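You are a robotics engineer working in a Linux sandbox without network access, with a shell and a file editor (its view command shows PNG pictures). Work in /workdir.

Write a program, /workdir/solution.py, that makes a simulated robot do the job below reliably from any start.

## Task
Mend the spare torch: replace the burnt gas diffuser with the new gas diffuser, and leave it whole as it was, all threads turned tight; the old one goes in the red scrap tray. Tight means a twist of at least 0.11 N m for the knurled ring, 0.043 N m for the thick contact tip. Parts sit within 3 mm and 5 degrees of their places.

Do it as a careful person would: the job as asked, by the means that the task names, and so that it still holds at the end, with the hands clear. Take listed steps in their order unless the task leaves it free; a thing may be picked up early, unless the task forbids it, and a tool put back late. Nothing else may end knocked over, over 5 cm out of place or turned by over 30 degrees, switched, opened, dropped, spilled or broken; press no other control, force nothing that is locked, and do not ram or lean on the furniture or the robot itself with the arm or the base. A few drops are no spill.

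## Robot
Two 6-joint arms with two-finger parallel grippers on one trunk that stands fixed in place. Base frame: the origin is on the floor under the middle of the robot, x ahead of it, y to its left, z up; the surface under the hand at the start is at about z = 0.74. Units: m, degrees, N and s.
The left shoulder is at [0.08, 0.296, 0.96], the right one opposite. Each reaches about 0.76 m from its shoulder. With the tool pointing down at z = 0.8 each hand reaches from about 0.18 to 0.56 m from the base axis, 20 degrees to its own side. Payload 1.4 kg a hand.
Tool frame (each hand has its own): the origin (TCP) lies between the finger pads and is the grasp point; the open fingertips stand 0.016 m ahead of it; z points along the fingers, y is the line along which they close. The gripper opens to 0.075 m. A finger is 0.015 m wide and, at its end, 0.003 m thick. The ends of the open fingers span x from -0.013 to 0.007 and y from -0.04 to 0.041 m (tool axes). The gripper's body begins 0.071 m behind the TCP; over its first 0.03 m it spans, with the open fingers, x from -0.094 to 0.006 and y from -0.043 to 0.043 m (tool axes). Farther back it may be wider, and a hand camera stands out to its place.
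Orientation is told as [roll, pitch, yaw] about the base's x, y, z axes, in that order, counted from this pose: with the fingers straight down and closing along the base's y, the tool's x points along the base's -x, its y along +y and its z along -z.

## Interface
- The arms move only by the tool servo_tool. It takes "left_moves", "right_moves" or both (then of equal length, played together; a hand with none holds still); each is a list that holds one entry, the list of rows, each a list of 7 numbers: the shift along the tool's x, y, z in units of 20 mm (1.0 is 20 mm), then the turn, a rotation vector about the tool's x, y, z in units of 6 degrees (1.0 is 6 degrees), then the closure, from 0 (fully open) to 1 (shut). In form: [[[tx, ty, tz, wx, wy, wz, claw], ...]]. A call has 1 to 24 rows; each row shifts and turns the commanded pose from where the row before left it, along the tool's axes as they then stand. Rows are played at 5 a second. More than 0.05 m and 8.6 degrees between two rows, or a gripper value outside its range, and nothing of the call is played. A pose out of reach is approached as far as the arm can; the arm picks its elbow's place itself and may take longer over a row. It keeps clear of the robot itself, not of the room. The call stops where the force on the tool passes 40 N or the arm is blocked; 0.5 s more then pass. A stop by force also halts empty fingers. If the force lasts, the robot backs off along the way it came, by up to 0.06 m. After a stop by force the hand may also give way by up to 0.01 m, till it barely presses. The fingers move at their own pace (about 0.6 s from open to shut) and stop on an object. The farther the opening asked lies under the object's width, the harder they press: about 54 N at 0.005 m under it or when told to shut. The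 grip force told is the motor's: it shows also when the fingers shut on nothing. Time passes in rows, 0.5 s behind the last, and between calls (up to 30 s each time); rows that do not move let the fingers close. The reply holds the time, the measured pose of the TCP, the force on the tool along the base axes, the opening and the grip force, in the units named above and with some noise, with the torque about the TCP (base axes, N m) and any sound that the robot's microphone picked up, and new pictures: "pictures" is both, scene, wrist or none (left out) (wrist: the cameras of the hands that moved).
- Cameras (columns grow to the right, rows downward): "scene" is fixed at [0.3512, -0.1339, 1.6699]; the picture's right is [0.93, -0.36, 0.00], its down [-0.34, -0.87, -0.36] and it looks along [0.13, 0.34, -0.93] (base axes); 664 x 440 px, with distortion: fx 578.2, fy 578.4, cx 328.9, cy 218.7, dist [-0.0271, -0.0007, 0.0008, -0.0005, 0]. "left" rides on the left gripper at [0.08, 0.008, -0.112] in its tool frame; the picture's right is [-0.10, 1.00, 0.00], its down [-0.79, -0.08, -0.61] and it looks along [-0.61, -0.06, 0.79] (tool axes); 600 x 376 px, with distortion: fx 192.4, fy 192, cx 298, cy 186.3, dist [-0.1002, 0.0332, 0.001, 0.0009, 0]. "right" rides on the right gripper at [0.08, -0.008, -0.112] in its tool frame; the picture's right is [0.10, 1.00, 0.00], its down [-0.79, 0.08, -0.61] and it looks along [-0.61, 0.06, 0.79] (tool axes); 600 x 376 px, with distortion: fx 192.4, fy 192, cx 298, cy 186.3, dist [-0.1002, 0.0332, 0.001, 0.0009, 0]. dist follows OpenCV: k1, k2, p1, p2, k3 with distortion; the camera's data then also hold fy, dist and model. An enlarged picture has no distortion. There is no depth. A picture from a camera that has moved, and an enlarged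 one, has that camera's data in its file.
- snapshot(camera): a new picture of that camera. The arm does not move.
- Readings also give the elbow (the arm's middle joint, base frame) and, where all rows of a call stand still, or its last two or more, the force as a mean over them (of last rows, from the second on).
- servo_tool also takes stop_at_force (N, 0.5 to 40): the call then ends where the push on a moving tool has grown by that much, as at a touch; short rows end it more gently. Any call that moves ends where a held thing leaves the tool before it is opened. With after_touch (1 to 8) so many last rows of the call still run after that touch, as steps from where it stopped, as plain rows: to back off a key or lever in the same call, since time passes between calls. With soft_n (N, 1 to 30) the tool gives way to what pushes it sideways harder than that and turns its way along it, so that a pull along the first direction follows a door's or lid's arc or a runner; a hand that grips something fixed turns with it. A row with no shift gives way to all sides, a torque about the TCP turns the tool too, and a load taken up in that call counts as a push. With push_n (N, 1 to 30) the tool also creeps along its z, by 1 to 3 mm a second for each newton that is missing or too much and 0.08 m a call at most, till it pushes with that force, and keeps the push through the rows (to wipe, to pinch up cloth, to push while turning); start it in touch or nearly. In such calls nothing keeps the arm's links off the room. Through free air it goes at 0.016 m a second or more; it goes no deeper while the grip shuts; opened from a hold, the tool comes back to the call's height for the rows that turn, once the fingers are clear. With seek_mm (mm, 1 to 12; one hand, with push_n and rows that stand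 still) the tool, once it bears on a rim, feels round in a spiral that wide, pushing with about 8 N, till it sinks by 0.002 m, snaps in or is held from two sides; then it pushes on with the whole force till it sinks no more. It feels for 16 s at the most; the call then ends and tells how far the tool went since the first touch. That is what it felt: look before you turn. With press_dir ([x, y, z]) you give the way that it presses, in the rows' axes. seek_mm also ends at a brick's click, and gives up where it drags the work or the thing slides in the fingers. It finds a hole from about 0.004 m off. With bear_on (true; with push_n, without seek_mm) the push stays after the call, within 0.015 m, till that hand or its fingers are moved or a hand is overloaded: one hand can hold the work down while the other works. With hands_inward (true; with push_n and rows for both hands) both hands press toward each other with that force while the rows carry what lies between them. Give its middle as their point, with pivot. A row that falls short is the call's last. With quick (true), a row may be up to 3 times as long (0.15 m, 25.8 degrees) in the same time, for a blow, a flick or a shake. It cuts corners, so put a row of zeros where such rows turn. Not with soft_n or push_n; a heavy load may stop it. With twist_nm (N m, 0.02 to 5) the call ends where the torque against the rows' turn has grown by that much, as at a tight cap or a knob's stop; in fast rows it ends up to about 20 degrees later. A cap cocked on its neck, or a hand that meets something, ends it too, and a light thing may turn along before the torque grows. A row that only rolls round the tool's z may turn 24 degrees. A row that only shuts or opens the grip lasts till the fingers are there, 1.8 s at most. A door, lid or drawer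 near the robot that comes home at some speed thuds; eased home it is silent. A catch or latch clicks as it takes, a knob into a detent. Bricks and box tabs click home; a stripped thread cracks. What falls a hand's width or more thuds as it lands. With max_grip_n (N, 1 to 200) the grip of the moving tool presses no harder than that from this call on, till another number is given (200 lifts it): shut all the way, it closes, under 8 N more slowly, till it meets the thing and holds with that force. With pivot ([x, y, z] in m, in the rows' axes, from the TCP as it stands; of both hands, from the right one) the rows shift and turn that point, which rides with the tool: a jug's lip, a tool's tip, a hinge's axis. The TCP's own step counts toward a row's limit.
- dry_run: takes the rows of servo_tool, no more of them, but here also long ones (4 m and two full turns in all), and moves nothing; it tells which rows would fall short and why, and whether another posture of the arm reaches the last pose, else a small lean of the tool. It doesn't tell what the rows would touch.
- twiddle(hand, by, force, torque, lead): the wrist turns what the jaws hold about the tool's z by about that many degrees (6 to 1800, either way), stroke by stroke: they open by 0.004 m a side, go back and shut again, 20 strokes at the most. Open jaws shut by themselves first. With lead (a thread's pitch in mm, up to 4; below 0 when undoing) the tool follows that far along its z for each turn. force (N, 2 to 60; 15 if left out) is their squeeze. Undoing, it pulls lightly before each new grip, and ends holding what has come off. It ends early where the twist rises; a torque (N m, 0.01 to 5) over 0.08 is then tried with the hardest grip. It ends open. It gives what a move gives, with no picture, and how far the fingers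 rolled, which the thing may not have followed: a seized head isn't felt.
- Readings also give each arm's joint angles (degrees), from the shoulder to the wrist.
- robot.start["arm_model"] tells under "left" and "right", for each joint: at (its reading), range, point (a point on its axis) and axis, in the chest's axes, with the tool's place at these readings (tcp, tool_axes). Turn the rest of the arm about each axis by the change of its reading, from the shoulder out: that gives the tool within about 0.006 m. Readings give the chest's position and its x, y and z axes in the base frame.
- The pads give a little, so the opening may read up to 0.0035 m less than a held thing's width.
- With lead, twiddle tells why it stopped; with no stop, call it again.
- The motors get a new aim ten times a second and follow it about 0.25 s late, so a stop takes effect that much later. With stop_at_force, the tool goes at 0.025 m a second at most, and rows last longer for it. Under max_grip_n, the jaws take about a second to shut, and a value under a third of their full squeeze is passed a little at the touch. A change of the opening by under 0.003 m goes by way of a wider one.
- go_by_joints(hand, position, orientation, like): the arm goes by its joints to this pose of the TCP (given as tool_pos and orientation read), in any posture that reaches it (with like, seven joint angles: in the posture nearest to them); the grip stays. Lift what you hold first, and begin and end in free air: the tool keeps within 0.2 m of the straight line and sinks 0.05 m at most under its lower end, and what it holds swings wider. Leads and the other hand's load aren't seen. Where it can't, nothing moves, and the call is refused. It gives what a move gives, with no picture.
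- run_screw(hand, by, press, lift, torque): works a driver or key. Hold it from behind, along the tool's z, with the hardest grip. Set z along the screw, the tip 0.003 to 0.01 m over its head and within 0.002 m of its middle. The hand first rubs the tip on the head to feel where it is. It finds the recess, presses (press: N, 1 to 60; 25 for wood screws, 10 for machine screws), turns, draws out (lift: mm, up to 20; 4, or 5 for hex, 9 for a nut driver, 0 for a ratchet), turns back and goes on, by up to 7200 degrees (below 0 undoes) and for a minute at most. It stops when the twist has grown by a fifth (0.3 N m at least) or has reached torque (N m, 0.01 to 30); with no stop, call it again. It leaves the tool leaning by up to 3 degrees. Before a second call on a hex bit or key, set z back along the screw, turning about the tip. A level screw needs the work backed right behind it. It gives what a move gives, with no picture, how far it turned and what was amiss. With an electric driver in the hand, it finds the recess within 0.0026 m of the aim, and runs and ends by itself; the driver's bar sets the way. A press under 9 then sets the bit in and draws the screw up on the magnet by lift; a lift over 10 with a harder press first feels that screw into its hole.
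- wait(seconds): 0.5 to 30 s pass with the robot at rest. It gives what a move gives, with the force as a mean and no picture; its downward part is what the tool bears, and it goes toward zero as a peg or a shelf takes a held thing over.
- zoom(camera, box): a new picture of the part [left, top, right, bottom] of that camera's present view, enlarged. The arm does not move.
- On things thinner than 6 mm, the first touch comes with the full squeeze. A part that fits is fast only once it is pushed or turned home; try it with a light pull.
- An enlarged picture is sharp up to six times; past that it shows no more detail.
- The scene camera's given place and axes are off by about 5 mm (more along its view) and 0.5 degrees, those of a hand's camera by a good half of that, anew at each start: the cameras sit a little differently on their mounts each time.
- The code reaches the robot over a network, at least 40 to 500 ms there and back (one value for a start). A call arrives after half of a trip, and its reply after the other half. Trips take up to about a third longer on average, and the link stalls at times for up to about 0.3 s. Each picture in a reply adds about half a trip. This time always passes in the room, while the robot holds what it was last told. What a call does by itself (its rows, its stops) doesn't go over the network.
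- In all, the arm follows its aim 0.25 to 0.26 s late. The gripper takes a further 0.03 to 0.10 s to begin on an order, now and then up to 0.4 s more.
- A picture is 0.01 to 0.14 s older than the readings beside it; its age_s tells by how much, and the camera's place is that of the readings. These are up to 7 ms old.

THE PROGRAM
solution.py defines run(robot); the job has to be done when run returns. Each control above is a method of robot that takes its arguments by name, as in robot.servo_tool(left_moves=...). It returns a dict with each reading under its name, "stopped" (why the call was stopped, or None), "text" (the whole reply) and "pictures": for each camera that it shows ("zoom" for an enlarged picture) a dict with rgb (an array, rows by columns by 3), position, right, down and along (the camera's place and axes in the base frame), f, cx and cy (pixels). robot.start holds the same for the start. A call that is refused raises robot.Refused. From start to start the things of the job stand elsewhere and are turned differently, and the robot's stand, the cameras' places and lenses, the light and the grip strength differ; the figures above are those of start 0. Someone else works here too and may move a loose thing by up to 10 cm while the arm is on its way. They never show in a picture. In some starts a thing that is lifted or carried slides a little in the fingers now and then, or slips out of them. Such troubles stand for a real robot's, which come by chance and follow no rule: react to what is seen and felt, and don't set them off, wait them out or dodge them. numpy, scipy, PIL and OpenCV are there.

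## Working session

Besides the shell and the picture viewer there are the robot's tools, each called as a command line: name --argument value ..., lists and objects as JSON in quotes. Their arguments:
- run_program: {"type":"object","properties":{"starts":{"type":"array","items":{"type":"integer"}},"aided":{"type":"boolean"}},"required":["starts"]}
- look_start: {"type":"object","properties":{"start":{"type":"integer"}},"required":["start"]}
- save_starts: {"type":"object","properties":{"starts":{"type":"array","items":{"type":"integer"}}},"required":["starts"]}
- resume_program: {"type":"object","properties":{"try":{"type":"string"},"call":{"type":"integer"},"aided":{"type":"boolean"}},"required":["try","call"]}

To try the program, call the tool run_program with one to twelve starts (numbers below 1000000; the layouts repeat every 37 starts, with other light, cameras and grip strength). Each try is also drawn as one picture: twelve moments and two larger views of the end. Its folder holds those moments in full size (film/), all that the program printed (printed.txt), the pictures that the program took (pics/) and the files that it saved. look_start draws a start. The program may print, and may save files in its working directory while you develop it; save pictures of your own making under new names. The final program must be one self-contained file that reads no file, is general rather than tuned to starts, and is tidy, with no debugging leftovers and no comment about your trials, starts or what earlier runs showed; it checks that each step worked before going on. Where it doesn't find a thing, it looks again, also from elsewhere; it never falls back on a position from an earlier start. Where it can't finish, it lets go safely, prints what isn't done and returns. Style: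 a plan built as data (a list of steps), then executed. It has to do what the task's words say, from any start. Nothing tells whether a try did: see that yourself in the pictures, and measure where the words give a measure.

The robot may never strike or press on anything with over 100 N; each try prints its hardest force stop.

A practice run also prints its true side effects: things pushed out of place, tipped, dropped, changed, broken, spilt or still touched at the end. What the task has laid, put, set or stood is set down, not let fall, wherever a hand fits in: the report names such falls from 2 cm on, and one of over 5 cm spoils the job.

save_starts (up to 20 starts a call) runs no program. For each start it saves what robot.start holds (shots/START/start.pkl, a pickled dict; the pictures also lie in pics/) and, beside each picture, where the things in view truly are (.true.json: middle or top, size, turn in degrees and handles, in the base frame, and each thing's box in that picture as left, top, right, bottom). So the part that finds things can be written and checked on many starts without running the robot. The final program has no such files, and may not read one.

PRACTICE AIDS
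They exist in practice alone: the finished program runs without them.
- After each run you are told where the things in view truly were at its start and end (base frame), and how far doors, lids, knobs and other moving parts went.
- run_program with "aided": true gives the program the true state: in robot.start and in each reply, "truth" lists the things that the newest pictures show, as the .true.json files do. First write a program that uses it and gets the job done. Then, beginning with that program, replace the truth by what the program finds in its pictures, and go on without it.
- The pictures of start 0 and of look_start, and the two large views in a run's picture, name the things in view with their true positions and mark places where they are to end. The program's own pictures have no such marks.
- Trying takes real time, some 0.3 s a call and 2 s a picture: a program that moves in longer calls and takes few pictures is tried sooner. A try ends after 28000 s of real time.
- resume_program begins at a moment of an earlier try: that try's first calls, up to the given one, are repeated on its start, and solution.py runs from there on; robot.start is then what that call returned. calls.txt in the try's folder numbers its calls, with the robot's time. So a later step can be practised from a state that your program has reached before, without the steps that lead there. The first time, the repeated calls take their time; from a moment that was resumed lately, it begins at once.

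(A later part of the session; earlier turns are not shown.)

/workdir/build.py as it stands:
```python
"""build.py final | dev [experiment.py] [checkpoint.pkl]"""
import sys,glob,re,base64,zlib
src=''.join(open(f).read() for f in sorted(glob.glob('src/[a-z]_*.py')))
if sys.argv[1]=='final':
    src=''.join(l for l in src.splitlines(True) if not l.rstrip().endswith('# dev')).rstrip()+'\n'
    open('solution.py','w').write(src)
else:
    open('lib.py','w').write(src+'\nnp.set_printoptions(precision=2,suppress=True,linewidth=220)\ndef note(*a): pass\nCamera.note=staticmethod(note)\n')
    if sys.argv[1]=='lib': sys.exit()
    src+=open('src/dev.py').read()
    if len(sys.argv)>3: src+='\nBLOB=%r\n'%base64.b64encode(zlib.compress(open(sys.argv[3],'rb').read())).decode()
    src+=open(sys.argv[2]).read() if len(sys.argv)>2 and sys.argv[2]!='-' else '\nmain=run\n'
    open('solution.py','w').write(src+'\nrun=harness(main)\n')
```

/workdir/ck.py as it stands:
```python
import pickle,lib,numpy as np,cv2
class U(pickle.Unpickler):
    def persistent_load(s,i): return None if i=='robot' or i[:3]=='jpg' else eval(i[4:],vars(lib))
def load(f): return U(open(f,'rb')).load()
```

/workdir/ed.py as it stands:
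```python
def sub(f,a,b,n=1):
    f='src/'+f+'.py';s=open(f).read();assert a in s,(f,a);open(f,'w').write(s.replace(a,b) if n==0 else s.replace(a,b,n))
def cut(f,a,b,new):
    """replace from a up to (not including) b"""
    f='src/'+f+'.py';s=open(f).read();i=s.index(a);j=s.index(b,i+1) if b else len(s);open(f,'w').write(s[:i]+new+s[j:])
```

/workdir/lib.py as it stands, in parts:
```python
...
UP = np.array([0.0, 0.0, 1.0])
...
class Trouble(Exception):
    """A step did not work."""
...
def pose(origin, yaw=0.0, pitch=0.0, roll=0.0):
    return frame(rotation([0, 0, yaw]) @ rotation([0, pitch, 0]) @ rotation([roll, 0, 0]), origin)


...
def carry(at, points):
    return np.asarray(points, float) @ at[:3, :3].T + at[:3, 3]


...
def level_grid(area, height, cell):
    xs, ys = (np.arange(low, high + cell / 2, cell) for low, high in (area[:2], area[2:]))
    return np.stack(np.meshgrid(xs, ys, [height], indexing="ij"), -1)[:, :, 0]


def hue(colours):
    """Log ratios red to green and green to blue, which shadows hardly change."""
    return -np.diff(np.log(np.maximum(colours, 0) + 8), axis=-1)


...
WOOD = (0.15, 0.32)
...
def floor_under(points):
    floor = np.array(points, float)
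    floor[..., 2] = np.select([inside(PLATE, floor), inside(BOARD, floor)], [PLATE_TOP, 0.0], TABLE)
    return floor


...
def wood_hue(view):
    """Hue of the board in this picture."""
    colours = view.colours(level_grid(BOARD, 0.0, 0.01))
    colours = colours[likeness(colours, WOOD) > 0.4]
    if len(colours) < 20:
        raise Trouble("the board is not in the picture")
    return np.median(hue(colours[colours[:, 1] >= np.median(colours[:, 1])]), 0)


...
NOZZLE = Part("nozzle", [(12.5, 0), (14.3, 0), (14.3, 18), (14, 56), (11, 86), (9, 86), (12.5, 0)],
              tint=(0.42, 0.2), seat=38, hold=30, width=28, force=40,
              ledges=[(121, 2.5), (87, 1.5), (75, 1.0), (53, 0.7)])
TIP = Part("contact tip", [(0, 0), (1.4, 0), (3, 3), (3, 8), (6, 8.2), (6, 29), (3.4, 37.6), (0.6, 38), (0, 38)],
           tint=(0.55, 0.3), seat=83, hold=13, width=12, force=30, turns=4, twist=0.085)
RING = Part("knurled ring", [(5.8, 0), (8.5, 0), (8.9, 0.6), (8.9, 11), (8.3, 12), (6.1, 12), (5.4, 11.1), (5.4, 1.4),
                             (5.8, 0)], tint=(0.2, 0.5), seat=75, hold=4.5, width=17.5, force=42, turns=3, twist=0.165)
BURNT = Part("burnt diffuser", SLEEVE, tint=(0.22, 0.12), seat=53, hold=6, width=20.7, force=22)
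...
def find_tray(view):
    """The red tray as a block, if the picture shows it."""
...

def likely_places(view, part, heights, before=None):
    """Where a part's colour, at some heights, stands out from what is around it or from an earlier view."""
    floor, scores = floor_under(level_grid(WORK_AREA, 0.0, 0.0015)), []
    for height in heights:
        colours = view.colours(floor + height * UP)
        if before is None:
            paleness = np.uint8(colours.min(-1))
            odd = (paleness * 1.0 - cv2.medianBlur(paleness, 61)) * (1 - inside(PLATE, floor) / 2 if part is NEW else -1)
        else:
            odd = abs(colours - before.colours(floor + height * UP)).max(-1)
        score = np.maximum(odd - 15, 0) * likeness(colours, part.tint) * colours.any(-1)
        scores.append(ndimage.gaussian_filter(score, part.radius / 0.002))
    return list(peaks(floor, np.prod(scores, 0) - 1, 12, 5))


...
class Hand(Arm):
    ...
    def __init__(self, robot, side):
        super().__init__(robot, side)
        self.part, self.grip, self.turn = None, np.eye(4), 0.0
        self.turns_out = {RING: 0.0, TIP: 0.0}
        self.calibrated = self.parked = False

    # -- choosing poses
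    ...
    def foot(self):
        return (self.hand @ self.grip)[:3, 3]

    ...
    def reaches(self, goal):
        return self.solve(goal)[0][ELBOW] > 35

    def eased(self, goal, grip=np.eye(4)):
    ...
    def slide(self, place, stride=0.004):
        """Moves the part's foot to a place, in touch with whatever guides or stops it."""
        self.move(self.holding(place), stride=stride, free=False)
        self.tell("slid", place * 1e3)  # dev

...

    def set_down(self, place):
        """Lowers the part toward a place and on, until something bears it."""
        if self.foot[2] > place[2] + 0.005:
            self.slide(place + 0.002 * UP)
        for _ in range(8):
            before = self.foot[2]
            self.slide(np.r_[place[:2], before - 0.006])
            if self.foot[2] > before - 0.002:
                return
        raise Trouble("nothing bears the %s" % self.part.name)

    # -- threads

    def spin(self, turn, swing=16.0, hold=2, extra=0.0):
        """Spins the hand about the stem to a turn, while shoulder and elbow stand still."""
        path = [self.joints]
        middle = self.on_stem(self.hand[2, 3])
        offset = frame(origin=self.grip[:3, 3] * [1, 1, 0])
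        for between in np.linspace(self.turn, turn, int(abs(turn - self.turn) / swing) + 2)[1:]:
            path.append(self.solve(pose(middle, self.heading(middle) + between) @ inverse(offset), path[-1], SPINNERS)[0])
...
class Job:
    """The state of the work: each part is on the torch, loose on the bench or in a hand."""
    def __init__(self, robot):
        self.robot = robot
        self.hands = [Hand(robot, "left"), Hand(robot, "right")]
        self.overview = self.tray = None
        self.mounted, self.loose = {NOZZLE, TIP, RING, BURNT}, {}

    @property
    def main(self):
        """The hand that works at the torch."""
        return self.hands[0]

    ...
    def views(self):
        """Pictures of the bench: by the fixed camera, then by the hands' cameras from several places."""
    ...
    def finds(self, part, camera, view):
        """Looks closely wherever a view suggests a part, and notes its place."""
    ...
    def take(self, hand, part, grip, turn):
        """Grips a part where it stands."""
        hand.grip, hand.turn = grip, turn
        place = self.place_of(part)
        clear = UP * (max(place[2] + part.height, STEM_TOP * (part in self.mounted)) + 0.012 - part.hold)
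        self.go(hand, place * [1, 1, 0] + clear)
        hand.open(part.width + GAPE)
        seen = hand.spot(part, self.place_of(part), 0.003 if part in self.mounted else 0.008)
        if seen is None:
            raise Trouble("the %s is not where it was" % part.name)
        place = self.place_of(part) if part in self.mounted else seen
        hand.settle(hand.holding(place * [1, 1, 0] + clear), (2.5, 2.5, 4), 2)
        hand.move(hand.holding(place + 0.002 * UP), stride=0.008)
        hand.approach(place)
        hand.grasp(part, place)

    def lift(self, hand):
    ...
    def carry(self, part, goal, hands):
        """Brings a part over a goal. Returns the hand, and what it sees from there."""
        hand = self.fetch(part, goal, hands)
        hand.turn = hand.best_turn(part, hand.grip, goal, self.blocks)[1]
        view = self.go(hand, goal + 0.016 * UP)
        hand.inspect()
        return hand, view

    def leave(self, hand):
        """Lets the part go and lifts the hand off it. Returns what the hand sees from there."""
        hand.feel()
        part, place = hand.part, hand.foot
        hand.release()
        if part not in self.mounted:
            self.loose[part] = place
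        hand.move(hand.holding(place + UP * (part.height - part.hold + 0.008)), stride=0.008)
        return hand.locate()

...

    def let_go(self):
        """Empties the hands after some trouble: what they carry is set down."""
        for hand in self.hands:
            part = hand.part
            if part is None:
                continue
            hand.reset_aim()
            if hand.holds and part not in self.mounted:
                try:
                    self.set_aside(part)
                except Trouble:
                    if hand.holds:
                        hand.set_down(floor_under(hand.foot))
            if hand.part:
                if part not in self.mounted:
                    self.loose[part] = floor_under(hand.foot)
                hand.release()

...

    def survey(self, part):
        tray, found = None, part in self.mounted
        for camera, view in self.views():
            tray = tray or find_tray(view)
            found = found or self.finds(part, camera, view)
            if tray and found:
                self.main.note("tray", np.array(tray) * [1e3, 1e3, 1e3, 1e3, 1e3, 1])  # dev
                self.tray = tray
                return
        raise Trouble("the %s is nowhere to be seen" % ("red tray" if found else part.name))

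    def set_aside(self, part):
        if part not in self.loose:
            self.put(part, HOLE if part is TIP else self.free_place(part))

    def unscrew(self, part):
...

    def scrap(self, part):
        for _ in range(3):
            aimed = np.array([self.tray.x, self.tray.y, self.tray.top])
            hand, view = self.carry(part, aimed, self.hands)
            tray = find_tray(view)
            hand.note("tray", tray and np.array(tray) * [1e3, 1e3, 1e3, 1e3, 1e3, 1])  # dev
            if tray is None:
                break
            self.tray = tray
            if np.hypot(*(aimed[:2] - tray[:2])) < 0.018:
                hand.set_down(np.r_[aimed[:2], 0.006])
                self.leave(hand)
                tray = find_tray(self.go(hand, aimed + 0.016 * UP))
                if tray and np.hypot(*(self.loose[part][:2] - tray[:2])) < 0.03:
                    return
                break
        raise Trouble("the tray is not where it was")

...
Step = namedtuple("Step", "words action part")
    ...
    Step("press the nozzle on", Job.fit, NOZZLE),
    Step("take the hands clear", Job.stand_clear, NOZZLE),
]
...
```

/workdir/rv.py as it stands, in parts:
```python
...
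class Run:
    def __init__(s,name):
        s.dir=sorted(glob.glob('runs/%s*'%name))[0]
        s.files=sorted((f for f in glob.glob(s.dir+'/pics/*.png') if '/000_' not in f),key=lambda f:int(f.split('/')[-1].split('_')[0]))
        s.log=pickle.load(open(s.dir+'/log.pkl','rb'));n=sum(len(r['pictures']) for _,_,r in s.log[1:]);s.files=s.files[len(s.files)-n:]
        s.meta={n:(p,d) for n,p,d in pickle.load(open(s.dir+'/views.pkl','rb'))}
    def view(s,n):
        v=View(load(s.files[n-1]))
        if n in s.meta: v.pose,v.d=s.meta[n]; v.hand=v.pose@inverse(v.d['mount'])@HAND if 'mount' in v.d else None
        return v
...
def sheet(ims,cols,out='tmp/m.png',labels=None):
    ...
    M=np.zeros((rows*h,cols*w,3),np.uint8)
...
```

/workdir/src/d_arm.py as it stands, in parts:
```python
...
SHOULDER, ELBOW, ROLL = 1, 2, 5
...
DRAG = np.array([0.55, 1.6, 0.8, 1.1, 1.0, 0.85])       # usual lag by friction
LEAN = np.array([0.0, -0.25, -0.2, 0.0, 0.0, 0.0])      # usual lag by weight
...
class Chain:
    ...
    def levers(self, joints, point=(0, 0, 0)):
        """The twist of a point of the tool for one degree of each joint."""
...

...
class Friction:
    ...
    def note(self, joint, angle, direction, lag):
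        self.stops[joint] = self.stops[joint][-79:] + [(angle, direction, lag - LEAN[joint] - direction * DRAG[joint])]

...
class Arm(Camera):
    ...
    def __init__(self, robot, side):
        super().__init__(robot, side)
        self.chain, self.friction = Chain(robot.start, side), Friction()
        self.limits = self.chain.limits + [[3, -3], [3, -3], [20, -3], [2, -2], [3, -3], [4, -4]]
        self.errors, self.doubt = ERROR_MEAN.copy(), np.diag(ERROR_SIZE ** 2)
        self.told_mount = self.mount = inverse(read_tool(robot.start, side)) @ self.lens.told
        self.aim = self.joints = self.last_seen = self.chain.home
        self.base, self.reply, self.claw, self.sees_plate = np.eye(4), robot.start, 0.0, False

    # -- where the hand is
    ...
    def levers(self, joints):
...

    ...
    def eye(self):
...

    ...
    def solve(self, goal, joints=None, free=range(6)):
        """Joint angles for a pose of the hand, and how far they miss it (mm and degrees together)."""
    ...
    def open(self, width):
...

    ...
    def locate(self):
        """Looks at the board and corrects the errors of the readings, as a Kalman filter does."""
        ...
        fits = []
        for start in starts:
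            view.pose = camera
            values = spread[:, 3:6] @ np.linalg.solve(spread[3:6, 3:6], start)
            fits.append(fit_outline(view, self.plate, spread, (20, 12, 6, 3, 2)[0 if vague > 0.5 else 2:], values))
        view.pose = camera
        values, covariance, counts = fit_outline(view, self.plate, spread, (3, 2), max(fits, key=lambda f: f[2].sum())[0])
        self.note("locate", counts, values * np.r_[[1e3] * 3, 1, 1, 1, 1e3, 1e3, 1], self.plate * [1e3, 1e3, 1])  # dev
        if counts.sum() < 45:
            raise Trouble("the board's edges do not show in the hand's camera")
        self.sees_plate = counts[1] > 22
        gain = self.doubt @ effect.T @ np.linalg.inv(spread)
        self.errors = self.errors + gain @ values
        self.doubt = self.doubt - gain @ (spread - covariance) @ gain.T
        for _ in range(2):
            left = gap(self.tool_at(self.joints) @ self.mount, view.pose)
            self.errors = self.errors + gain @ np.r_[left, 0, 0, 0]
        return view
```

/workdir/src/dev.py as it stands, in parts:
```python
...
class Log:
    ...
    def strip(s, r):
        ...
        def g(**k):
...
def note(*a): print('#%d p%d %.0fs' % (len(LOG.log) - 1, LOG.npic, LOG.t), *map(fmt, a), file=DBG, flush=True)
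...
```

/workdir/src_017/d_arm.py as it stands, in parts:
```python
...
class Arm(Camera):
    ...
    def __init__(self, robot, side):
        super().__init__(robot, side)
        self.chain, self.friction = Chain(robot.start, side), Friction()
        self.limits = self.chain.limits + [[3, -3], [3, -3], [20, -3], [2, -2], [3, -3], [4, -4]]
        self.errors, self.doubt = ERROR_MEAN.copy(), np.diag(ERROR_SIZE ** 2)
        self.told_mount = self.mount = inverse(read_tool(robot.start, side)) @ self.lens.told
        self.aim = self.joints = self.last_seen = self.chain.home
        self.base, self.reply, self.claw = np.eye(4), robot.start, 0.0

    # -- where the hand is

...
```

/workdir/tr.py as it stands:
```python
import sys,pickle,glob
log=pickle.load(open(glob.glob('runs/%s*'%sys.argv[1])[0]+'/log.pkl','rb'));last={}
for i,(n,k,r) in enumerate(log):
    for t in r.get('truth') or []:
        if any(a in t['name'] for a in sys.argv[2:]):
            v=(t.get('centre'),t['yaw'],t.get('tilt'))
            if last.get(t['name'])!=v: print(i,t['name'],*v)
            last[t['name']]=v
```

```bash
cd /workdir && cp -r src src_019 && python3 - <<'E'
from ed import *
sub('d_arm','''        self.stops[joint] = self.stops[joint][-79:] + [(angle, direction, lag - LEAN[joint] - direction * DRAG[joint])]''',
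'''        surprise = np.clip(lag - LEAN[joint] - direction * DRAG[joint], -1.5, 1.5)
        self.stops[joint] = self.stops[joint][-79:] + [(angle, direction, surprise)]''')
sub('d_arm','''        if counts.sum() < 45:
            raise Trouble("the board's edges do not show in the hand's camera")
        self.sees_plate = counts[1] > 22
''','''        self.sees_plate = counts[1] > 22
        if not self.calibrated and counts.sum() < 45:
            raise Trouble("the board's edges do not show in the hand's camera")
        if counts.sum() < 20:
            view.pose = camera
            return view
''')
sub('d_arm','''        self.base, self.reply, self.claw, self.sees_plate = np.eye(4), robot.start, 0.0, False
''','''        self.base, self.reply, self.claw = np.eye(4), robot.start, 0.0
        self.calibrated = self.sees_plate = False
''')
sub('e_hand','        self.calibrated = self.parked = False\n','        self.parked = False\n')
sub('b_view','''    if len(colours) < 20:
        raise Trouble("the board is not in the picture")
''','''    if len(colours) < 20:
        return WOOD
''')
sub('e_hand','''        return self.solve(goal)[0][ELBOW] > 35
''','''        joints, miss = self.solve(goal, self.chain.home)
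        return joints[ELBOW] > 35 and miss < 4
''')
cut('e_hand','    def set_down','    # -- threads','''    def set_down(self, place):
        """Lowers the part toward a place and on, until something bears it: it then stays behind
        its aim by more than a sticking shoulder would."""
        if self.foot[2] > place[2] + 0.005:
            self.slide(place + 0.002 * UP)
        sticking = 1.1 * abs(self.levers(self.joints)[2, SHOULDER])
        for depth in self.foot[2] - np.arange(0.005, 0.07, 0.005):
            self.slide(np.r_[place[:2], depth])
            if self.foot[2] > depth + sticking:
                return
        raise Trouble("nothing bears the %s" % self.part.name)

''')
E
grep -h "slid " runs/019_start3/dbg.txt | cut -c1-170 | sed -n 1,40p
```

```text
#37 p13 64s slid [-0.33 0.63 139. ] [-2.3 1.6 162.4 -26.4 -6.9 -0.7] foot [-3.83 1.4 131.74] [0.1 -0. -2.9] -0.02 28.3 36.1
#46 p17 77s slid [-110. 260. -8.] [-114.2 258.7 21.3 11.6 -8.9 -0.3] foot [-114.45 258.51 -9.35] [-1. 1.2 3.1] 0 28.3 35.7
#47 p17 79s slid [-110. 260. -15.35] [-113.5 258.8 20.7 11.6 -9.1 -0.2] foot [-113.64 258.65 -9.94] [-3. -0.9 12.3] 0.05 28.4 36.2
#122 p34 220s slid [0.11 0.49 109. ] [0.9 0.8 115. 73.8 -0.4 0.6] foot [0.76 0.95 102. ] [1. -0.2 -1.9] 0 11.6 28.9
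#130 p38 231s slid [-17.3 135.6 18. ] [-16.4 135.9 31.4 -9.2 -2.2 0.3] foot [-15.79 135.56 18.39] [-0.1 0.5 1. ] -0.06 11.6 29.2
#141 p41 251s slid [-17.3 135.6 -1.25] [-16.9 135.6 16.3 -9.3 -1.6 0.6] foot [-16.4 135.34 3.3 ] [1.2 -0.2 3.5] 0.03 11.6 29.5
#194 p53 346s slid [-0.29 0.5 109. ] [-3.3 1.9 108. 73.4 -0.1 0.6] foot [-3.34 1.94 103.51] [0.1 -0.2 -2.2] -0.01 16.9 36.9
#202 p57 358s slid [-100. 140. -8.] [-97.8 137.4 -2.7 -11.8 1.2 0.2] foot [-98.27 137.8 -6.08] [-0.2 0.2 1.4] -0.01 16.9 37.1
#203 p57 359s slid [-100. 140. -12.08] [-96.6 137.6 -5. -11.8 0.8 0.2] foot [-97.1 137.99 -8.47] [-0.5 -0.4 5.4] 0 16.9 37.3
#204 p57 361s slid [-100. 140. -14.47] [-96.5 138. -5. -11.8 0.8 0.1] foot [-97.02 138.4 -8.41] [-2.1 -0.7 6.3] -0.02 16.9 37.3
#231 p71 394s slid [-0.79 1.57 109. ] [-1.8 3.9 113.5 -26.4 -5.4 0.1] foot [-1.73 2.31 106. ] [0. 0.1 -1.9] -0.01 19.3 18.3
#239 p75 406s slid [-40.8 -219.87 8. ] [-46.6 -217.8 11.6 -49.6 -4.8 0.1] foot [-45.79 -218.69 4.17] [-2.4 3.4 1.4] -0.01 19.3 17.9
#240 p75 408s slid [-40.8 -219.87 -1.83] [-38.9 -222.2 11.7 -49.3 -6.5 -0.1] foot [-37.94 -223.28 4.29] [-1.2 0.9 1.3] -0.01 19.3 17.9
#263 p82 442s slid [44.04 -197.76 18. ] [42.3 -195.2 17.8 -1.7 -21.2 0.8] foot [42.71 -195.59 11.07] [0.2 0.3 -1.7] -0.04 20.4 19.7
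#271 p86 454s slid [-0.95 1.78 97. ] [-0.7 0.8 103.1 -26.3 -21.6 -0.3] foot [-0.7 0.89 96.67] [-1.3 0.4 0.8] 0.06 20.4 19.6
#281 p90 470s slid [-1.01 1.7 55. ] [-0.9 0.4 62.2 -26.3 -21.6 -0.2] foot [-0.89 0.45 55.73] [0.2 0.3 1.7] 0.03 20.4 19.3
#282 p90 471s slid [-1.01 1.7 49.73] [-0.4 1.2 59.8 -26.2 -21.6 -0.1] foot [-0.43 1.24 53.35] [-1.2 0. 3.7] 0.05 20.4 19.3
#283 p90 473s slid [-1.01 1.7 47.35] [-0.6 -0.1 59.8 -26.3 -21.6 -0. ] foot [-0.59 -0.02 53.37] [-2.4 1.9 6. ] 0.02 20.4 19.4
#305 p97 505s slid [-95.89 138.45 8.01] [-93.2 137.1 15.4 -11.6 -1.3 0.2] foot [-93.6 136.72 10.86] [0.2 0.2 -1.8] -0.02 16.8 36.8
#313 p101 516s slid [-0.76 0.91 97. ] [-0.3 -0.8 97.3 -26.3 1.4 0.2] foot [-1.5 0.08 94.67] [0.2 0.2 1.2] 0.03 16.8 35.8
#328 p105 543s slid [-0.59 1.1 80. ] [0.2 0.5 82.5 -26.2 1.7 0.4] foot [-0.99 1.41 79.88] [3.9 -1.8 0.9] -0.02 16.8 37.1
#329 p105 545s slid [-0.59 1.1 73.88] [0.6 0.9 82.3 -26.2 1.3 0.4] foot [-0.64 1.75 79.67] [3.1 -1.3 5.6] 0.05 16.8 36.3
#431 p117 685s slid [-16.75 135.69 22.01] [-17.8 136.5 33.9 -9.3 0.8 0.4] foot [-17.98 136.59 20.75] [-0.2 0.2 -2. ] 0 11.3 28.6
#439 p121 695s slid [-0.65 0.71 97. ] [-1.4 1.1 109.3 -26.4 -0.7 0.4] foot [-1.17 1.04 96.13] [-0.4 -0.5 0.9] 0 11.3 28.9
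#449 p125 710s slid [-0.72 0.97 81.06] [-0.3 1.2 100.4 -26.5 -0.8 0.2] foot [-0.09 1.17 87.28] [3. -1.8 5.4] 0.01 11.3 28.4
#572 p139 882s slid [-113.9 258.77 8.05] [-114.1 258.6 38.6 11.6 -8.4 0.2] foot [-115.16 258.81 8.11] [0.3 0.4 -3.6] 0.02 28.4 35.9
#580 p143 895s slid [-0.94 0.75 127. ] [-2. 1. 156.9 -26.3 -8.8 -0. ] foot [-2.84 1.24 126.41] [3.3 -1.7 -0.5] 0 28.4 35.7
#586 p146 903s slid [-0.85 0.79 93. ] [-2.5 2.2 119.4 -26.5 -8.7 0.3] foot [-3.32 2.62 88.84] [3.5 -2.2 -1.2] 0 28.4 36.2
#607 p153 938s slid [-0.99 0.76 59. ] [-0.1 1.5 87.6 -26.2 -9.2 0.2] foot [-0.72 1.77 57.03] [3.5 -2. -1.3] 0.05 28.4 36.1
#614 p156 949s slid [-1.05 0.71 34. ] [0.3 1.9 72.5 -26.5 -9.4 0.5] foot [-0.16 2.26 41.95] [-0.2 0.5 9.3] 0.04 28.4 36.1
#615 p156 951s slid [-1.05 0.71 27. ] [-0.1 -0.4 69. -26.7 -9.9 0.4] foot [-0.33 -0.19 38.4 ] [-0.7 0.8 8.9] 0.03 28.4 35.8
#616 p156 953s slid [-1.05 0.71 20. ] [1.3 1.1 67.2 -26.4 -10.2 0.4] foot [1.16 1.2 36.67] [-1.9 1.2 12.2] -0.03 28.4 35.3
```

```bash
cd /workdir && python3 - <<'E'
from ed import *
cut('e_hand','    def set_down','    # -- threads','''    def set_down(self, place):
        """Lowers the part toward a place and on, until something bears it and it stays behind its aim.

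        Above the place, only more than a sticking shoulder's lag counts."""
        if self.foot[2] > place[2] + 0.005:
            self.slide(place + 0.002 * UP)
        degree = abs(self.levers(self.joints)[2, SHOULDER])
        for depth in self.foot[2] - 0.75 * degree * np.arange(1, 14):
            before = self.foot[2]
            self.slide(np.r_[place[:2], depth])
            lag = 0.5 if self.foot[2] < place[2] + 0.0025 else 2.0
            if self.foot[2] > max(depth + lag * degree, before - 0.002):
                return
        raise Trouble("nothing bears the %s" % self.part.name)

''')
sub('c_parts','''def likely_places(''','''def holds_scrap(view, tray):
    """Whether something dark, of a diffuser's size, shows within the tray."""
    inner = level_grid((0.012 - tray.half_x, tray.half_x - 0.012, 0.012 - tray.half_y, tray.half_y - 0.012), 0.014, 0.001)
    colours = view.colours(carry(pose([tray.x, tray.y, 0], tray.yaw), inner))
    dark = (hue(colours)[..., 0] < 0.5) & (colours[..., 0] < 0.75 * np.median(colours[..., 0]))
    view.dark = ndimage.binary_opening(dark, np.ones((3, 3))), colours  # dev
    return ndimage.binary_opening(dark, np.ones((3, 3))).sum() > 80


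def likely_places(''')
E
python3 build.py lib; cat > tmp/t1.py <<'E'
import sys;sys.path.insert(0,'.')
from rv import *
import ck
ims=[];labels=[]
for name in ['019_start%d'%k for k in (1,2,3,4,5,7,8,9,10,11,12,40)]:
    R=Run(name+'/'[:0]) if False else None
    R=Run.__new__(Run);import glob as g
    og=g.glob;g.glob=lambda p:og(p.replace(name+'*',name));R.__init__(name);g.glob=og
    job,_=ck.load(R.dir+'/ck_s6.pkl')
    ns=[int(l.split()[1][1:]) for l in open(R.dir+'/dbg.txt') if l.startswith('#') and l.split()[3]=='plate']
    out=[]
    for n in ns:
        v=R.view(n);v.rgb=v.rgb*job.overview.gains;t=find_tray(v)
        if t is None: out.append(None);continue
        holds_scrap(v,t);out.append(int(v.dark[0].sum()))
        if out[-1]>0 and len(ims)<16: ims.append(cv2.resize(np.hstack([np.uint8(v.dark[1].clip(0,255)),np.uint8(v.dark[0][...,None]*[255,255,255])]),None,fx=1.5,fy=1.5));labels.append(name[9:]+':%d'%n)
    print(name,out)
sheet(ims,4,labels=labels)
E
python3 tmp/t1.py
```

```text
019_start1 [0, 0, 326]
019_start2 [0, 0]
019_start3 [0, 0]
019_start4 [0, 0]
019_start5 [0, 0]
019_start7 [0, 0]
019_start8 [0, 0, 360, 364, 362, 0]
019_start9 [0, 0, 337, 341, 347, 336, 349]
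019_start10 [0, 0, 0]
019_start11 [0, 0]
019_start12 [0, 0, 297, 298, 299, 303, 291]
019_start40 [0, 0, 502, 503, 502, 504, 502]
```

View /workdir/tmp/m.png

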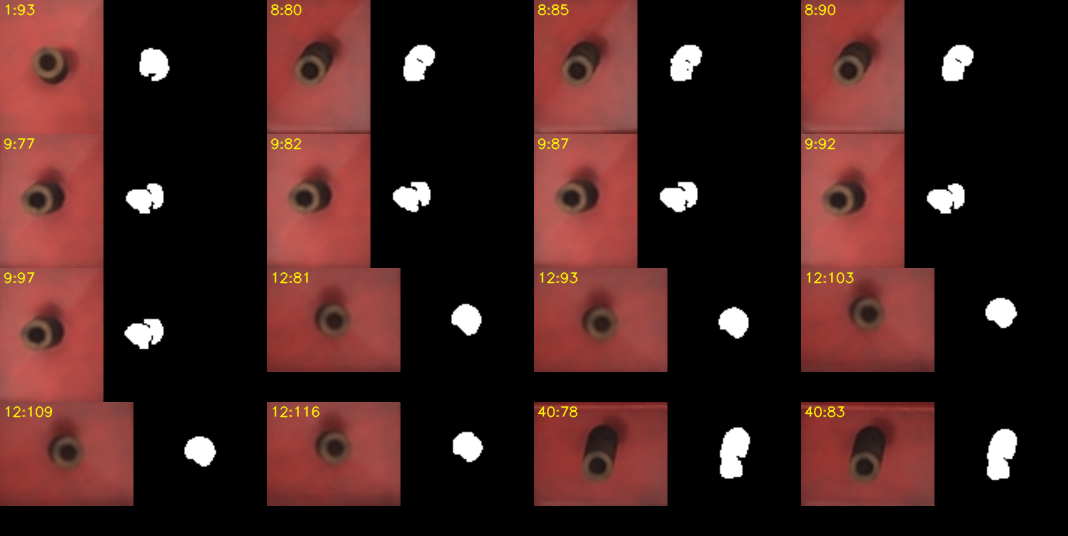

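```bash
cd /workdir && python3 - <<'E'
from ed import *
cut('c_parts','def holds_scrap','def likely_places(','''def holds_scrap(view, tray):
    """Whether something dark, of a diffuser's size, shows within the tray."""
    x, y = tray.half_x - 0.009, tray.half_y - 0.009
    colours = view.colours(carry(pose([tray.x, tray.y, 0], tray.yaw), level_grid((-x, x, -y, y), 0.016, 0.001)))
    dark = (hue(colours)[..., 0] < 0.5) & (colours[..., 0] < 0.75 * np.median(colours[..., 0]))
    return ndimage.binary_opening(dark, np.ones((5, 5))).sum() > 80


''')
cut('f_job','    def survey','    def set_aside','''    def survey(self, part):
        tray, found, self.scrapped = None, part in self.mounted, False
        for camera, view in self.views():
            seen = find_tray(view)
            if seen and BURNT in self.loose and holds_scrap(view, seen):
                self.scrapped = True
            tray = tray or seen
            found = found or (part is BURNT and self.scrapped) or self.finds(part, camera, view)
            if tray and found:
                self.main.note("tray", np.array(tray) * [1e3, 1e3, 1e3, 1e3, 1e3, 1], self.scrapped)  # dev
                self.tray = tray
                return
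        raise Trouble("the %s is nowhere to be seen" % ("red tray" if found else part.name))

''')
cut('f_job','    def scrap','    def fit','''    def scrap(self, part):
        if not self.scrapped:
            self.put_in_tray(part)
        self.survey(part)
        if not self.scrapped:
            raise Trouble("the %s is not in the tray" % part.name)

''')
sub('f_job','''    def let_go(self):''','''    def put_in_tray(self, part):
        for _ in range(3):
            aimed = np.array([self.tray.x, self.tray.y, self.tray.top])
            hand, view = self.carry(part, aimed, self.hands)
            tray = find_tray(view)
            hand.note("tray", tray and np.array(tray) * [1e3, 1e3, 1e3, 1e3, 1e3, 1])  # dev
            if tray is None:
                break
            self.tray = tray
            if np.hypot(*(aimed[:2] - tray[:2])) < 0.018:
                hand.set_down(floor_under(aimed) + 0.003 * UP)
                self.leave(hand)
                return
        raise Trouble("the tray is not where it was")

    def let_go(self):''')
sub('f_job','''        self.mounted, self.loose = {NOZZLE, TIP, RING, BURNT}, {}
''','''        self.mounted, self.loose, self.scrapped = {NOZZLE, TIP, RING, BURNT}, {}, False
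''')
sub('f_job','''    Step("take the hands clear"''','''    Step("see that the burnt diffuser is still in the tray", Job.scrap, BURNT),
    Step("take the hands clear"''')
sub('f_job','''        """Lets the part go and lifts the hand off it. Returns what the hand sees from there."""''','''        """Lets the part go and lifts the hand off it."""''')
sub('f_job','''stride=0.008)
        return hand.locate()

    def put(''','''stride=0.008)
        hand.locate()

    def put(''')
E
cat > tmp/insp.py <<'E'
import sys,glob,re,numpy as np
for d in sorted(glob.glob('runs/%s_*'%sys.argv[1])):
    for l in open(d+'/dbg.txt'):
        if ' inspect ' in l and l[0]=='#' and 'TROUBLE' not in l:
            a=[np.array(x.split(),float) for x in re.findall(r'\[(.*?)\]',l)];sh=[float(x) for x in re.findall(r'\] ([\d.]+)',l)]
            g=a[2] if sh[1]>sh[0]+.06 else a[1]
            if sh[1]>sh[0]+.06 or max(sh)<.3 or abs(g[0]-a[0][0])>2 or abs(g[4]-a[0][4])>4: print(d[9:],l.strip()[:170])
E
python3 tmp/insp.py 019
```

```text
start1 #187 p54 322s inspect knurled ring [-0. -0. -4.5 0. -0. 0. ] [0.3 0. -4.5 -0. -2.4 0.1] 0.608 [-1.4 0.2 -2.7 -0. -1.8 0.1] 0.799
start1 #309 p102 498s inspect knurled ring [0.3 -0.7 -5. 0. -0.1 -0.3] [0.6 0.2 -5. -0. -2. 0. ] 0.693 [-0.8 0.2 -3.6 0. -1.6 -0.2] 0.774
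start10 #110 p32 203s inspect contact tip [-0. -0. -13. 0. -0. 0.] [-2.2 0.1 -13. 0. 1. 0. ] 0.714 [-2.3 0.1 -13. 0. 1.1 0. ] 0.741
start10 #184 p52 344s inspect knurled ring [-0. -0. -4.5 0. -0. 0. ] [2. 0. -4.5 0. -2. -0.2] 0.711 [0.3 0.2 -2.7 0. -1.6 -0.1] 0.827
start10 #295 p96 519s inspect knurled ring [1.4 -0.3 -4.8 0. -0.7 -0.4] [1.9 -0.1 -4.8 0. -2.4 -0.3] 0.628 [0.2 0.2 -2.9 0. -2. -0.1] 0.789
start11 #114 p34 216s inspect contact tip [-0. -0. -13. 0. -0. 0.] [-3.3 0.2 -13. 0. 0.3 0.1] 0.768 [-3. 0.1 -13.8 0. 1.3 0.1] 0.723
start11 #205 p62 386s inspect knurled ring [-0.3 0. -4.5 0. -1.3 -0. ] [-0.2 0.1 -4.4 0. -1.5 -0.2] 0.703 [-1.4 0.2 -3.2 0. -1.3 -0.1] 0.792
start11 #313 p103 561s inspect knurled ring [-0.3 -0.1 -4.4 0. -0.2 -0.3] [0.3 0. -4.4 0. -2. -0.4] 0.728 [-0.9 0.2 -3.2 0. -1.8 -0.4] 0.824
start2 #216 p60 431s inspect knurled ring [-0. -0. -4.5 0. -0. 0. ] [0.8 -0.2 -4.5 0. -1.4 -0.5] 0.568 [-1.4 0.2 -2.2 0. -0.7 -0.2] 0.812
start2 #381 p121 726s inspect knurled ring [0.4 0.1 -3.7 -0. -0.5 -0.2] [0.4 0. -3.6 0. -0.6 -0.1] 0.68 [-1. 0.2 -2.1 0. -0.2 -0.2] 0.812
start3 #196 p55 346s inspect knurled ring [-0. -0. -4.5 0. -0. 0. ] [0.4 0.1 -4.5 0. -1.8 -0.1] 0.66 [-0.6 0.2 -3.4 0. -1.5 -0.3] 0.744
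start3 #265 p84 442s inspect new diffuser [-2. -0.4 -6.4 -0.1 21.9 -0.3] [-0.7 -0. -6.4 -0.1 31.5 -0.2] 0.472 [-0.2 -0.1 -8. -0.1 22.5 -0.2] 0.681
start3 #270 p86 452s inspect new diffuser [-0.2 -0.1 -8. -0.1 22.5 -0.2] [-1.7 0.1 -8. 0.2 26.1 0.4] 0.661 [-2.4 0.1 -6. 0. 21.2 0.1] 0.742
start3 #307 p99 505s inspect knurled ring [-0.4 -0.5 -4.5 -0. 0.6 -0.2] [0.5 -0.1 -4.5 0. -1.4 -0.5] 0.579 [-1.3 0.2 -2.7 0. -1.1 -0.4] 0.764
start4 #193 p57 321s inspect knurled ring [-0. -0. -4.5 0. -0. 0. ] [0.6 0.1 -4.5 -0. -1.9 0.1] 0.633 [-1.2 0.2 -2.5 -0. -1.5 0.1] 0.797
start4 #302 p101 464s inspect knurled ring [-1.3 0.2 -5.3 -0. 0.2 -0. ] [-0.7 -0.1 -5.3 0. -1.5 -0.2] 0.628 [-2.3 0.2 -3.5 -0. -1.2 0. ] 0.789
start4 #440 p126 651s inspect contact tip [1.2 -0.1 -12.2 -0. 0.5 -0.2] [0.9 0. -12.2 -0. 1. -0.1] 0.732 [1.7 -0.1 -13.4 -0. 1.7 -0.1] 0.848
start40 #223 p76 348s inspect burnt diffuser [-0.5 -0. -6.2 -0. 9.1 -0.1] [-3. 0.2 -6.2 -0. 7.8 -0.2] 0.44 [-1.5 0.1 -8.6 -0.1 9. -0.4] 0.528
start5 #42 p17 63s inspect nozzle [-4. -0.2 -30. -0. 8.7 -0.1] [-6.3 -0.1 -30. 0. 9. 0.1] 0.81 [-6.4 -0.1 -29.8 0. 8.9 0. ] 0.816
start5 #188 p55 312s inspect knurled ring [-0. -0. -4.5 0. -0. 0. ] [-0.1 -0.1 -4.5 0. -1.9 -0.2] 0.563 [-1.9 0.2 -2.6 -0. -1.4 0.1] 0.782
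start5 #269 p86 427s inspect new diffuser [0.4 -0.6 -7.1 0. -0.1 -0.4] [0.5 -0.1 -7.2 -0. 1.5 -0.5] 0.684 [0.8 -0.2 -7.4 -0. 1.3 -0.1] 0.775
start5 #312 p102 486s inspect knurled ring [1.3 0. -5. 0. -2.1 -0.3] [1.4 0.1 -5. 0. -2.3 -0.1] 0.668 [0.1 0.2 -3.5 0. -2. -0. ] 0.759
start7 #237 p67 424s inspect knurled ring [-0. -0. -4.5 0. -0. 0. ] [0.9 -0.2 -4.5 0. -2.4 -0.2] 0.629 [-1. 0.2 -2.6 0. -2. -0. ] 0.772
start8 #198 p56 419s inspect knurled ring [-0. -0. -4.5 0. -0. 0. ] [-0.4 0.1 -4.5 0. -1.6 -0.1] 0.683 [-1.7 0.1 -3.1 0. -1.2 -0. ] 0.779
start8 #317 p99 659s inspect burnt diffuser [1.8 1. -5.4 -0. 17.3 -0.1] [-1.5 -0.2 -5.5 0.1 24.5 0.2] 0.308 [4.5 0.4 -11.2 0. 16.2 0. ] 0.643
start8 #448 p142 913s inspect knurled ring [0.3 0. -4.3 -0. -1.9 0.1] [0.3 0.1 -4.3 0. -2. -0.1] 0.658 [-1.3 0.1 -2.6 0. -1.5 -0.2] 0.764
```

```bash
cd /workdir && cat e14.py; for d in runs/019_*; do echo -n "${d:9} "; awk '/STEP 6/,/fetch/' $d/dbg.txt | grep "spot scene" | sed -E 's/.*\] ([0-9.]+) \[([0-9]+)[0-9.]* ([0-9]+)[0-9.]* ([0-9]+).*/\1(\2,\3,\4)/' | tr '\n' ' '; echo; done;  awk '/STEP 6/,/fetch/' runs/019_start1/dbg.txt | grep "spot scene" | cut -c1-100
```

```text
def HOOK(job, number):
    if number == 6:
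      try:
        camera, view = next(job.views())
        for part in (NOZZLE, TIP, RING, NEW):
            camera.spot(part, job.loose[part], part.radius + .004)
        for part in (BURNT, RING, TIP):
            camera.spot(part, job.main.on_torch(part), .002, .002)
      except Exception: note(traceback.format_exc())
main = run
start1 0.791(105,66,54) 0.87(161,82,46) 0.818(81,81,68) 0.831(237,228,213) 0.862(100,77,52) 0.561(117,88,63) 0.57(145,107,66) 
start10 0.737(102,70,57) 0.811(154,78,47) 0.862(74,77,49) 0.852(243,231,204) 0.807(102,81,48) 0.405(113,90,54) 0.389(70,65,48) 
start11 0.781(89,58,46) 0.759(131,67,40) 0.727(71,73,54) 0.912(183,175,156) 0.79(81,58,40) 0.493(89,69,38) 0.434(68,57,47) 
start12 0.791(89,53,39) 0.87(126,62,36) 0.838(86,73,43) 0.83(187,181,169) 0.777(77,52,39) 0.454(91,65,36) 0.173(72,66,63) 
start2 0.782(95,61,49) 0.75(134,68,41) 0.704(68,73,51) 0.848(199,188,169) 0.751(89,65,44) 0.404(87,70,45) 0.583(82,76,51) 
start3 0(83,96,109) 0.75(124,67,41) 0.69(78,70,46) 0.849(161,149,131) 0.735(82,63,41) 0.449(86,63,39) 0.227(73,69,66) 
start4 0.59(85,62,57) 0.8(130,68,41) 0.657(78,73,45) 0.882(155,144,128) 0.787(85,64,40) 0.502(89,67,43) 0.37(93,74,59) 
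start40 0.762(85,51,34) 0.81(104,52,33) 0.872(74,63,35) 0.848(140,125,116) 0.902(67,47,36) 0.444(108,76,37) 0.103(161,129,86) 
start5 0.793(96,86,90) 0.71(139,72,43) 0.722(86,84,51) 0.816(182,174,159) 0.745(91,68,43) 0.454(104,75,44) 0.226(83,76,69) 
start7 0.712(93,67,58) 0.8(150,76,43) 0.697(85,77,54) 0.836(200,191,179) 0.862(88,66,45) 0.465(109,79,56) 0.39(116,83,60) 
start8 0.782(98,58,40) 0.795(133,65,37) 0.862(85,72,39) 0.932(151,148,141) 0.873(77,54,40) 0.38(108,78,47) 0.196(179,142,93) 
start9 0.663(91,64,56) 0.773(142,73,46) 0.677(85,79,60) 0.859(181,175,156) 0.755(90,67,45) 0.522(96,73,42) 0.358(64,63,52) 
#202 p60 343s spot scene nozzle [-111.73 258.79 -10. ] [-111.4 258.02 -10. ] 0.791 [105.16 66.56 54.
#203 p61 343s spot scene contact tip [-16.93 135.94 4.01] [-16.82 134.82 4.01] 0.87 [161.49 82.47 46
#204 p62 343s spot scene knurled ring [-98.45 138.81 -9.98] [-98.6 138.26 -9.98] 0.818 [81.26 81.82 
#205 p63 343s spot scene new diffuser [-73.16 -48.03 -10. ] [-73.21 -47.9 -10. ] 0.831 [237.77 228.9
#206 p64 343s spot scene burnt diffuser [0.24 0.16 53. ] [-0.31 0.13 53.08] 0.862 [100.48 77.22 52.4
#207 p65 343s spot scene knurled ring [0.24 0.16 78. ] [-1.13 -1.41 77.72] 0.561 [117.67 88.89 63.23
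#208 p66 343s spot scene contact tip [0.24 0.16 87. ] [-2.09 -1.91 86.52] 0.57 [145.95 107.16 66.89]
```

```bash
cd /workdir && for r in 018_start40 019_start40 018_start10 019_start10; do echo $r; awk '/STEP 1 /,/STEP 2 /' runs/$r/dbg.txt | grep -v "settle\|locate\|mount\|errors\|fetch" | cut -c1-190 | sed -n 3,8p; done; cat tmp/i3.py | head -20
```

```text
018_start40
#28 p12 39s approached 1.15 [-0.25 0.27 38. ] [0.3 -0.2 58.5 3.9 -7.8 -0. ] foot [0.2 -0.22 38.5 ] [-1.6 0.8 0.6] -0.02 46.1 0.1
#31 p13 42s grasped [0.1 0.5 58.6 3.9 -7.8 0.2] foot [-0.25 0.27 38. ] [0.7 -0.6 0.2] 0 28.6 36.5
#32 p13 48s !! servo_tool None ['heard: pop']
#33 p13 49s slid [-0.34 0.31 139. ] [-2.9 2.8 153.1 3.9 -6.4 1. ] foot [-3.82 2.8 132.51] [0. -0. -3.3] 0 25.3 36
#35 p15 49s inspect nozzle [-3.2 -0.3 -20.3 -0. 7.8 -0.2] [-8.3 -0. -20.4 -0.1 13.9 -0.4] 0.407 [-5.6 -0.2 -21.9 -0. 15.2 -0.2] 0.456
#41 p17 59s inspect nozzle [-8.3 -0. -20.4 -0.1 13.9 -0.4] [-8.3 0.1 -20.4 0. 23. 0.1] 0.524 [-8.7 0.1 -20.2 0. 23. 0.1] 0.527
019_start40
#27 p12 39s approached 1.15 [-0.21 0.53 38. ] [-0.2 0.6 67.6 -26.3 -7.8 -0. ] foot [-0.34 0.62 37.59] [-1.7 1.1 0.7] 0.02 46 0
#30 p13 42s grasped [-0.1 1. 67.7 -26.3 -7.8 0. ] foot [-0.21 0.53 38. ] [-1.5 0.9 -0.1] 0 28.4 36.7
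#31 p13 47s !! servo_tool None ['heard: pop']
#32 p13 49s slid [-0.33 0.88 139. ] [-3.3 3.7 162.2 -26.3 -6.2 0.1] foot [-4.14 3.65 132.57] [-0.2 -0.5 -3.1] -0.02 28.4 35.9
#34 p15 49s inspect nozzle [-4. -0.5 -29.4 -0. 7.8 -0. ] [-4.2 -0.1 -29.4 -0. 8.5 -0. ] 0.812 [-4.2 -0.1 -29.5 0. 8.6 0. ] 0.801
#40 p17 59s inspect nozzle [-4.2 -0.1 -29.4 -0. 8.5 -0. ] [-4.2 0. -29.4 0. 8.5 0.1] 0.835 [-4.1 0. -29.5 0. 8.6 0.1] 0.832
018_start10
#31 p16 46s approached 1.15 [-0.21 0.07 38. ] [0.4 -0.3 58.1 3.3 -8. 0.1] foot [0.42 -0.21 38.1 ] [-2.1 0.8 0.8] -0.03 46.1 0.1
#34 p17 50s grasped [0.6 0.7 57.9 3.3 -8. 0.3] foot [-0.21 0.07 38. ] [-0.2 0.4 0.2] -0.03 28.5 33.3
#35 p17 56s !! servo_tool None ['heard: pop']
#36 p17 58s slid [-0.34 0.31 139. ] [-2.1 2.5 151. 3.2 -6.5 0.9] foot [-3.48 2. 131.09] [0.2 0.1 -3.4] 0.03 28.5 33
#38 p19 58s inspect nozzle [-3.6 -0.7 -19.6 -0. 8. -0.3] [-3.7 -0.1 -19.6 -0. 8.8 -0.2] 0.567 [-2.2 -0.1 -24.3 -0.1 15.9 -0.5] 0.604
#44 p21 69s inspect nozzle [-3.7 -0.1 -19.6 -0. 8.8 -0.2] [-4.4 -0. -19.6 -0. 9. -0.1] 0.558 [-3.3 -0. -23.9 -0.1 16.6 -0.5] 0.627
019_start10
#27 p12 46s approached 1.15 [-0.16 0.24 38. ] [0.3 -0. 68.3 -17.4 -7.9 -0.2] foot [0.21 -0.12 38.26] [-2.3 0.5 0.9] -0.03 45.8 0.1
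#30 p13 49s grasped [0.4 0.3 68.4 -17.4 -7.9 -0.1] foot [-0.16 0.24 38. ] [-0.1 0.2 -0. ] 0.03 27.9 33.5
#31 p13 55s !! servo_tool None ['heard: pop']
#32 p13 57s slid [-0.3 0.52 139. ] [-2.6 2.1 165. -17.4 -6.5 -0.1] foot [-3.88 2.23 134.57] [-0.5 0.2 -3.1] 0 27.9 32.4
#34 p15 57s inspect nozzle [-4.7 -0.1 -30.1 0. 7.9 0.1] [-4.8 0.1 -30.1 0. 8.6 0.3] 0.806 [-5. 0.1 -29.9 0. 8.5 0.3] 0.818
#37 p15 65s !! servo_tool stopped in row 15 (left hand): the held thing left the tool; the commanded pose is now the measured one ['heard: thud', 'stopped in row 15 (left hand): the held thi
import sys,re,time;sys.path.insert(0,'.')
from rv import *
lib.show=lambda at: np.r_[at[:3, 3] * 1e3, angles(at)].round(1)
Camera.note=staticmethod(print)
P={p.name:p for p in (NOZZLE,TIP,RING,BURNT,NEW)}
for name in sys.argv[1:]:
    R=Run(name)
    for l in open(R.dir+'/dbg.txt'):
        m=re.search(r'p(\d+) \S+ inspect ([a-z ]+) \[',l)
        if not m: continue
        v=R.view(int(m[1])-(name=='018_start40'));d=R.meta[int(m[1])][1]
        h=Hand.__new__(Hand);h.part=P[m[2]];h.grip=d['grip'];h.mount=d['mount'];h.feel=lambda:0;h.closeup=lambda*a:v;h.hand_at=lambda j:np.eye(4);h.joints=0
        t=time.time()
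        try: h.inspect()
        except Trouble as e: print(e)
        print('   %.1fs'%(time.time()-t))
```

```bash
cd /workdir && awk '/STEP 1 /,/STEP 2 /' runs/019_start10/dbg.txt | grep -v "settle\|locate\|mount\|errors\|fetch" | cut -c1-220 | sed -n 8,20p; python3 tr.py 019_start10 nozzle | head -12; python3 - <<'E'
import pickle
L=pickle.load(open('runs/019_start10/log.pkl','rb'))
print(L[37][2]['text'][:900])
E
```

```text
#37 p15 65s !! servo_tool stopped in row 15 (left hand): the held thing left the tool; the commanded pose is now the measured one ['heard: thud', 'stopped in row 15 (left hand): the held thing left the tool; the commande
#38 p15 66s TROUBLE ^^ File "solution.py", line 766, in follow self.play([*aims, *[aims[-1]] * hold]) ~~~~~~~~~^^^^^^^^^^^^^^^^^^^^^^^^^^^^^ File "solution.py", line 737, in play raise Trouble("a move ended early (%s)" %
#43 p16 70s plate [4.5 3.7 0. ] [0.3 0.5 0.02] [216 110]
#44 p17 70s spot scene nozzle [-101.26 228.99 -10. ] [-83.2 223.51 -10. ] 0.0526 [109.22 125.56 140.74]
#45 p18 70s spot scene nozzle [-72. 152. -10.] [-70.6 153.81 -10. ] 0.768 [103.59 70.51 57.99]
#45 p18 70s tray [6. -235. 56. 46. 28. 90.]
#45 p18 70s CHECKPOINT s2 call 46
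#45 p18 70s STEP 2 unscrew the contact tip
0 copper nozzle [0.502, 0.15, 0.831] -90.0 0
31 copper nozzle [0.497, 0.151, 0.914] -90.0 2
32 copper nozzle [0.499, 0.151, 0.927] -90.0 1
35 copper nozzle [0.497, 0.151, 0.932] -90.0 2
37 copper nozzle [0.433, 0.304, 0.783] -71.0 1
38 copper nozzle [0.432, 0.304, 0.783] -71.0 0
563 copper nozzle [0.429, 0.304, 0.798] -71.0 1
566 copper nozzle [0.424, 0.304, 0.926] -71.0 2
567 copper nozzle [0.424, 0.304, 0.927] -71.0 2
568 copper nozzle [0.5, 0.151, 0.928] -90.0 0
571 copper nozzle [0.501, 0.151, 0.919] -90.0 0
573 copper nozzle [0.499, 0.151, 0.906] -90.0 2
time_s: 64.7
left_tool_pos: [0.399, 0.3822, 0.9392]
left_orientation: [-1.3, -21.5, 13.0]
left_contact_force: [-1.9, -1.2, -1.6]
left_ft_torque: [0.13, 0.04, 0.01]
left_gripper_width: 0.0001
left_finger_force: 0.1
left_joint angles: [-14.3, 7.3, 0.0, 106.3, 44.9, 88.2, -1.2]
left_elbow: [0.1102, 0.3158, 1.2231]
right_tool_pos: [0.0907, -0.4791, 0.9988]
right_orientation: [-0.8, 0.5, -80.7]
right_contact_force: [-0.4, 0.9, -0.2]
right_ft_torque: [0.02, 0.02, 0.01]
right_gripper_width: 0.0747
right_finger_force: 0.1
right_joint angles: [-79.8, -9.5, 0.0, 109.1, 81.0, 90.8, 0.8]
right_elbow: [0.0568, -0.2758, 1.2188]
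left joints allow a turn about the tool's z of: [120.0, -120.0]
chest position: [0.0, -0.0, 0.96]
chest axes: [[1.0, 0.0001, 0.0], [-0.0001, 1.0, 0.0001], [0.0, -0.0001, 1.0]]
heard: thud
stopped in row 15 (left hand): the held thing left the tool; the commanded pose is now the
```

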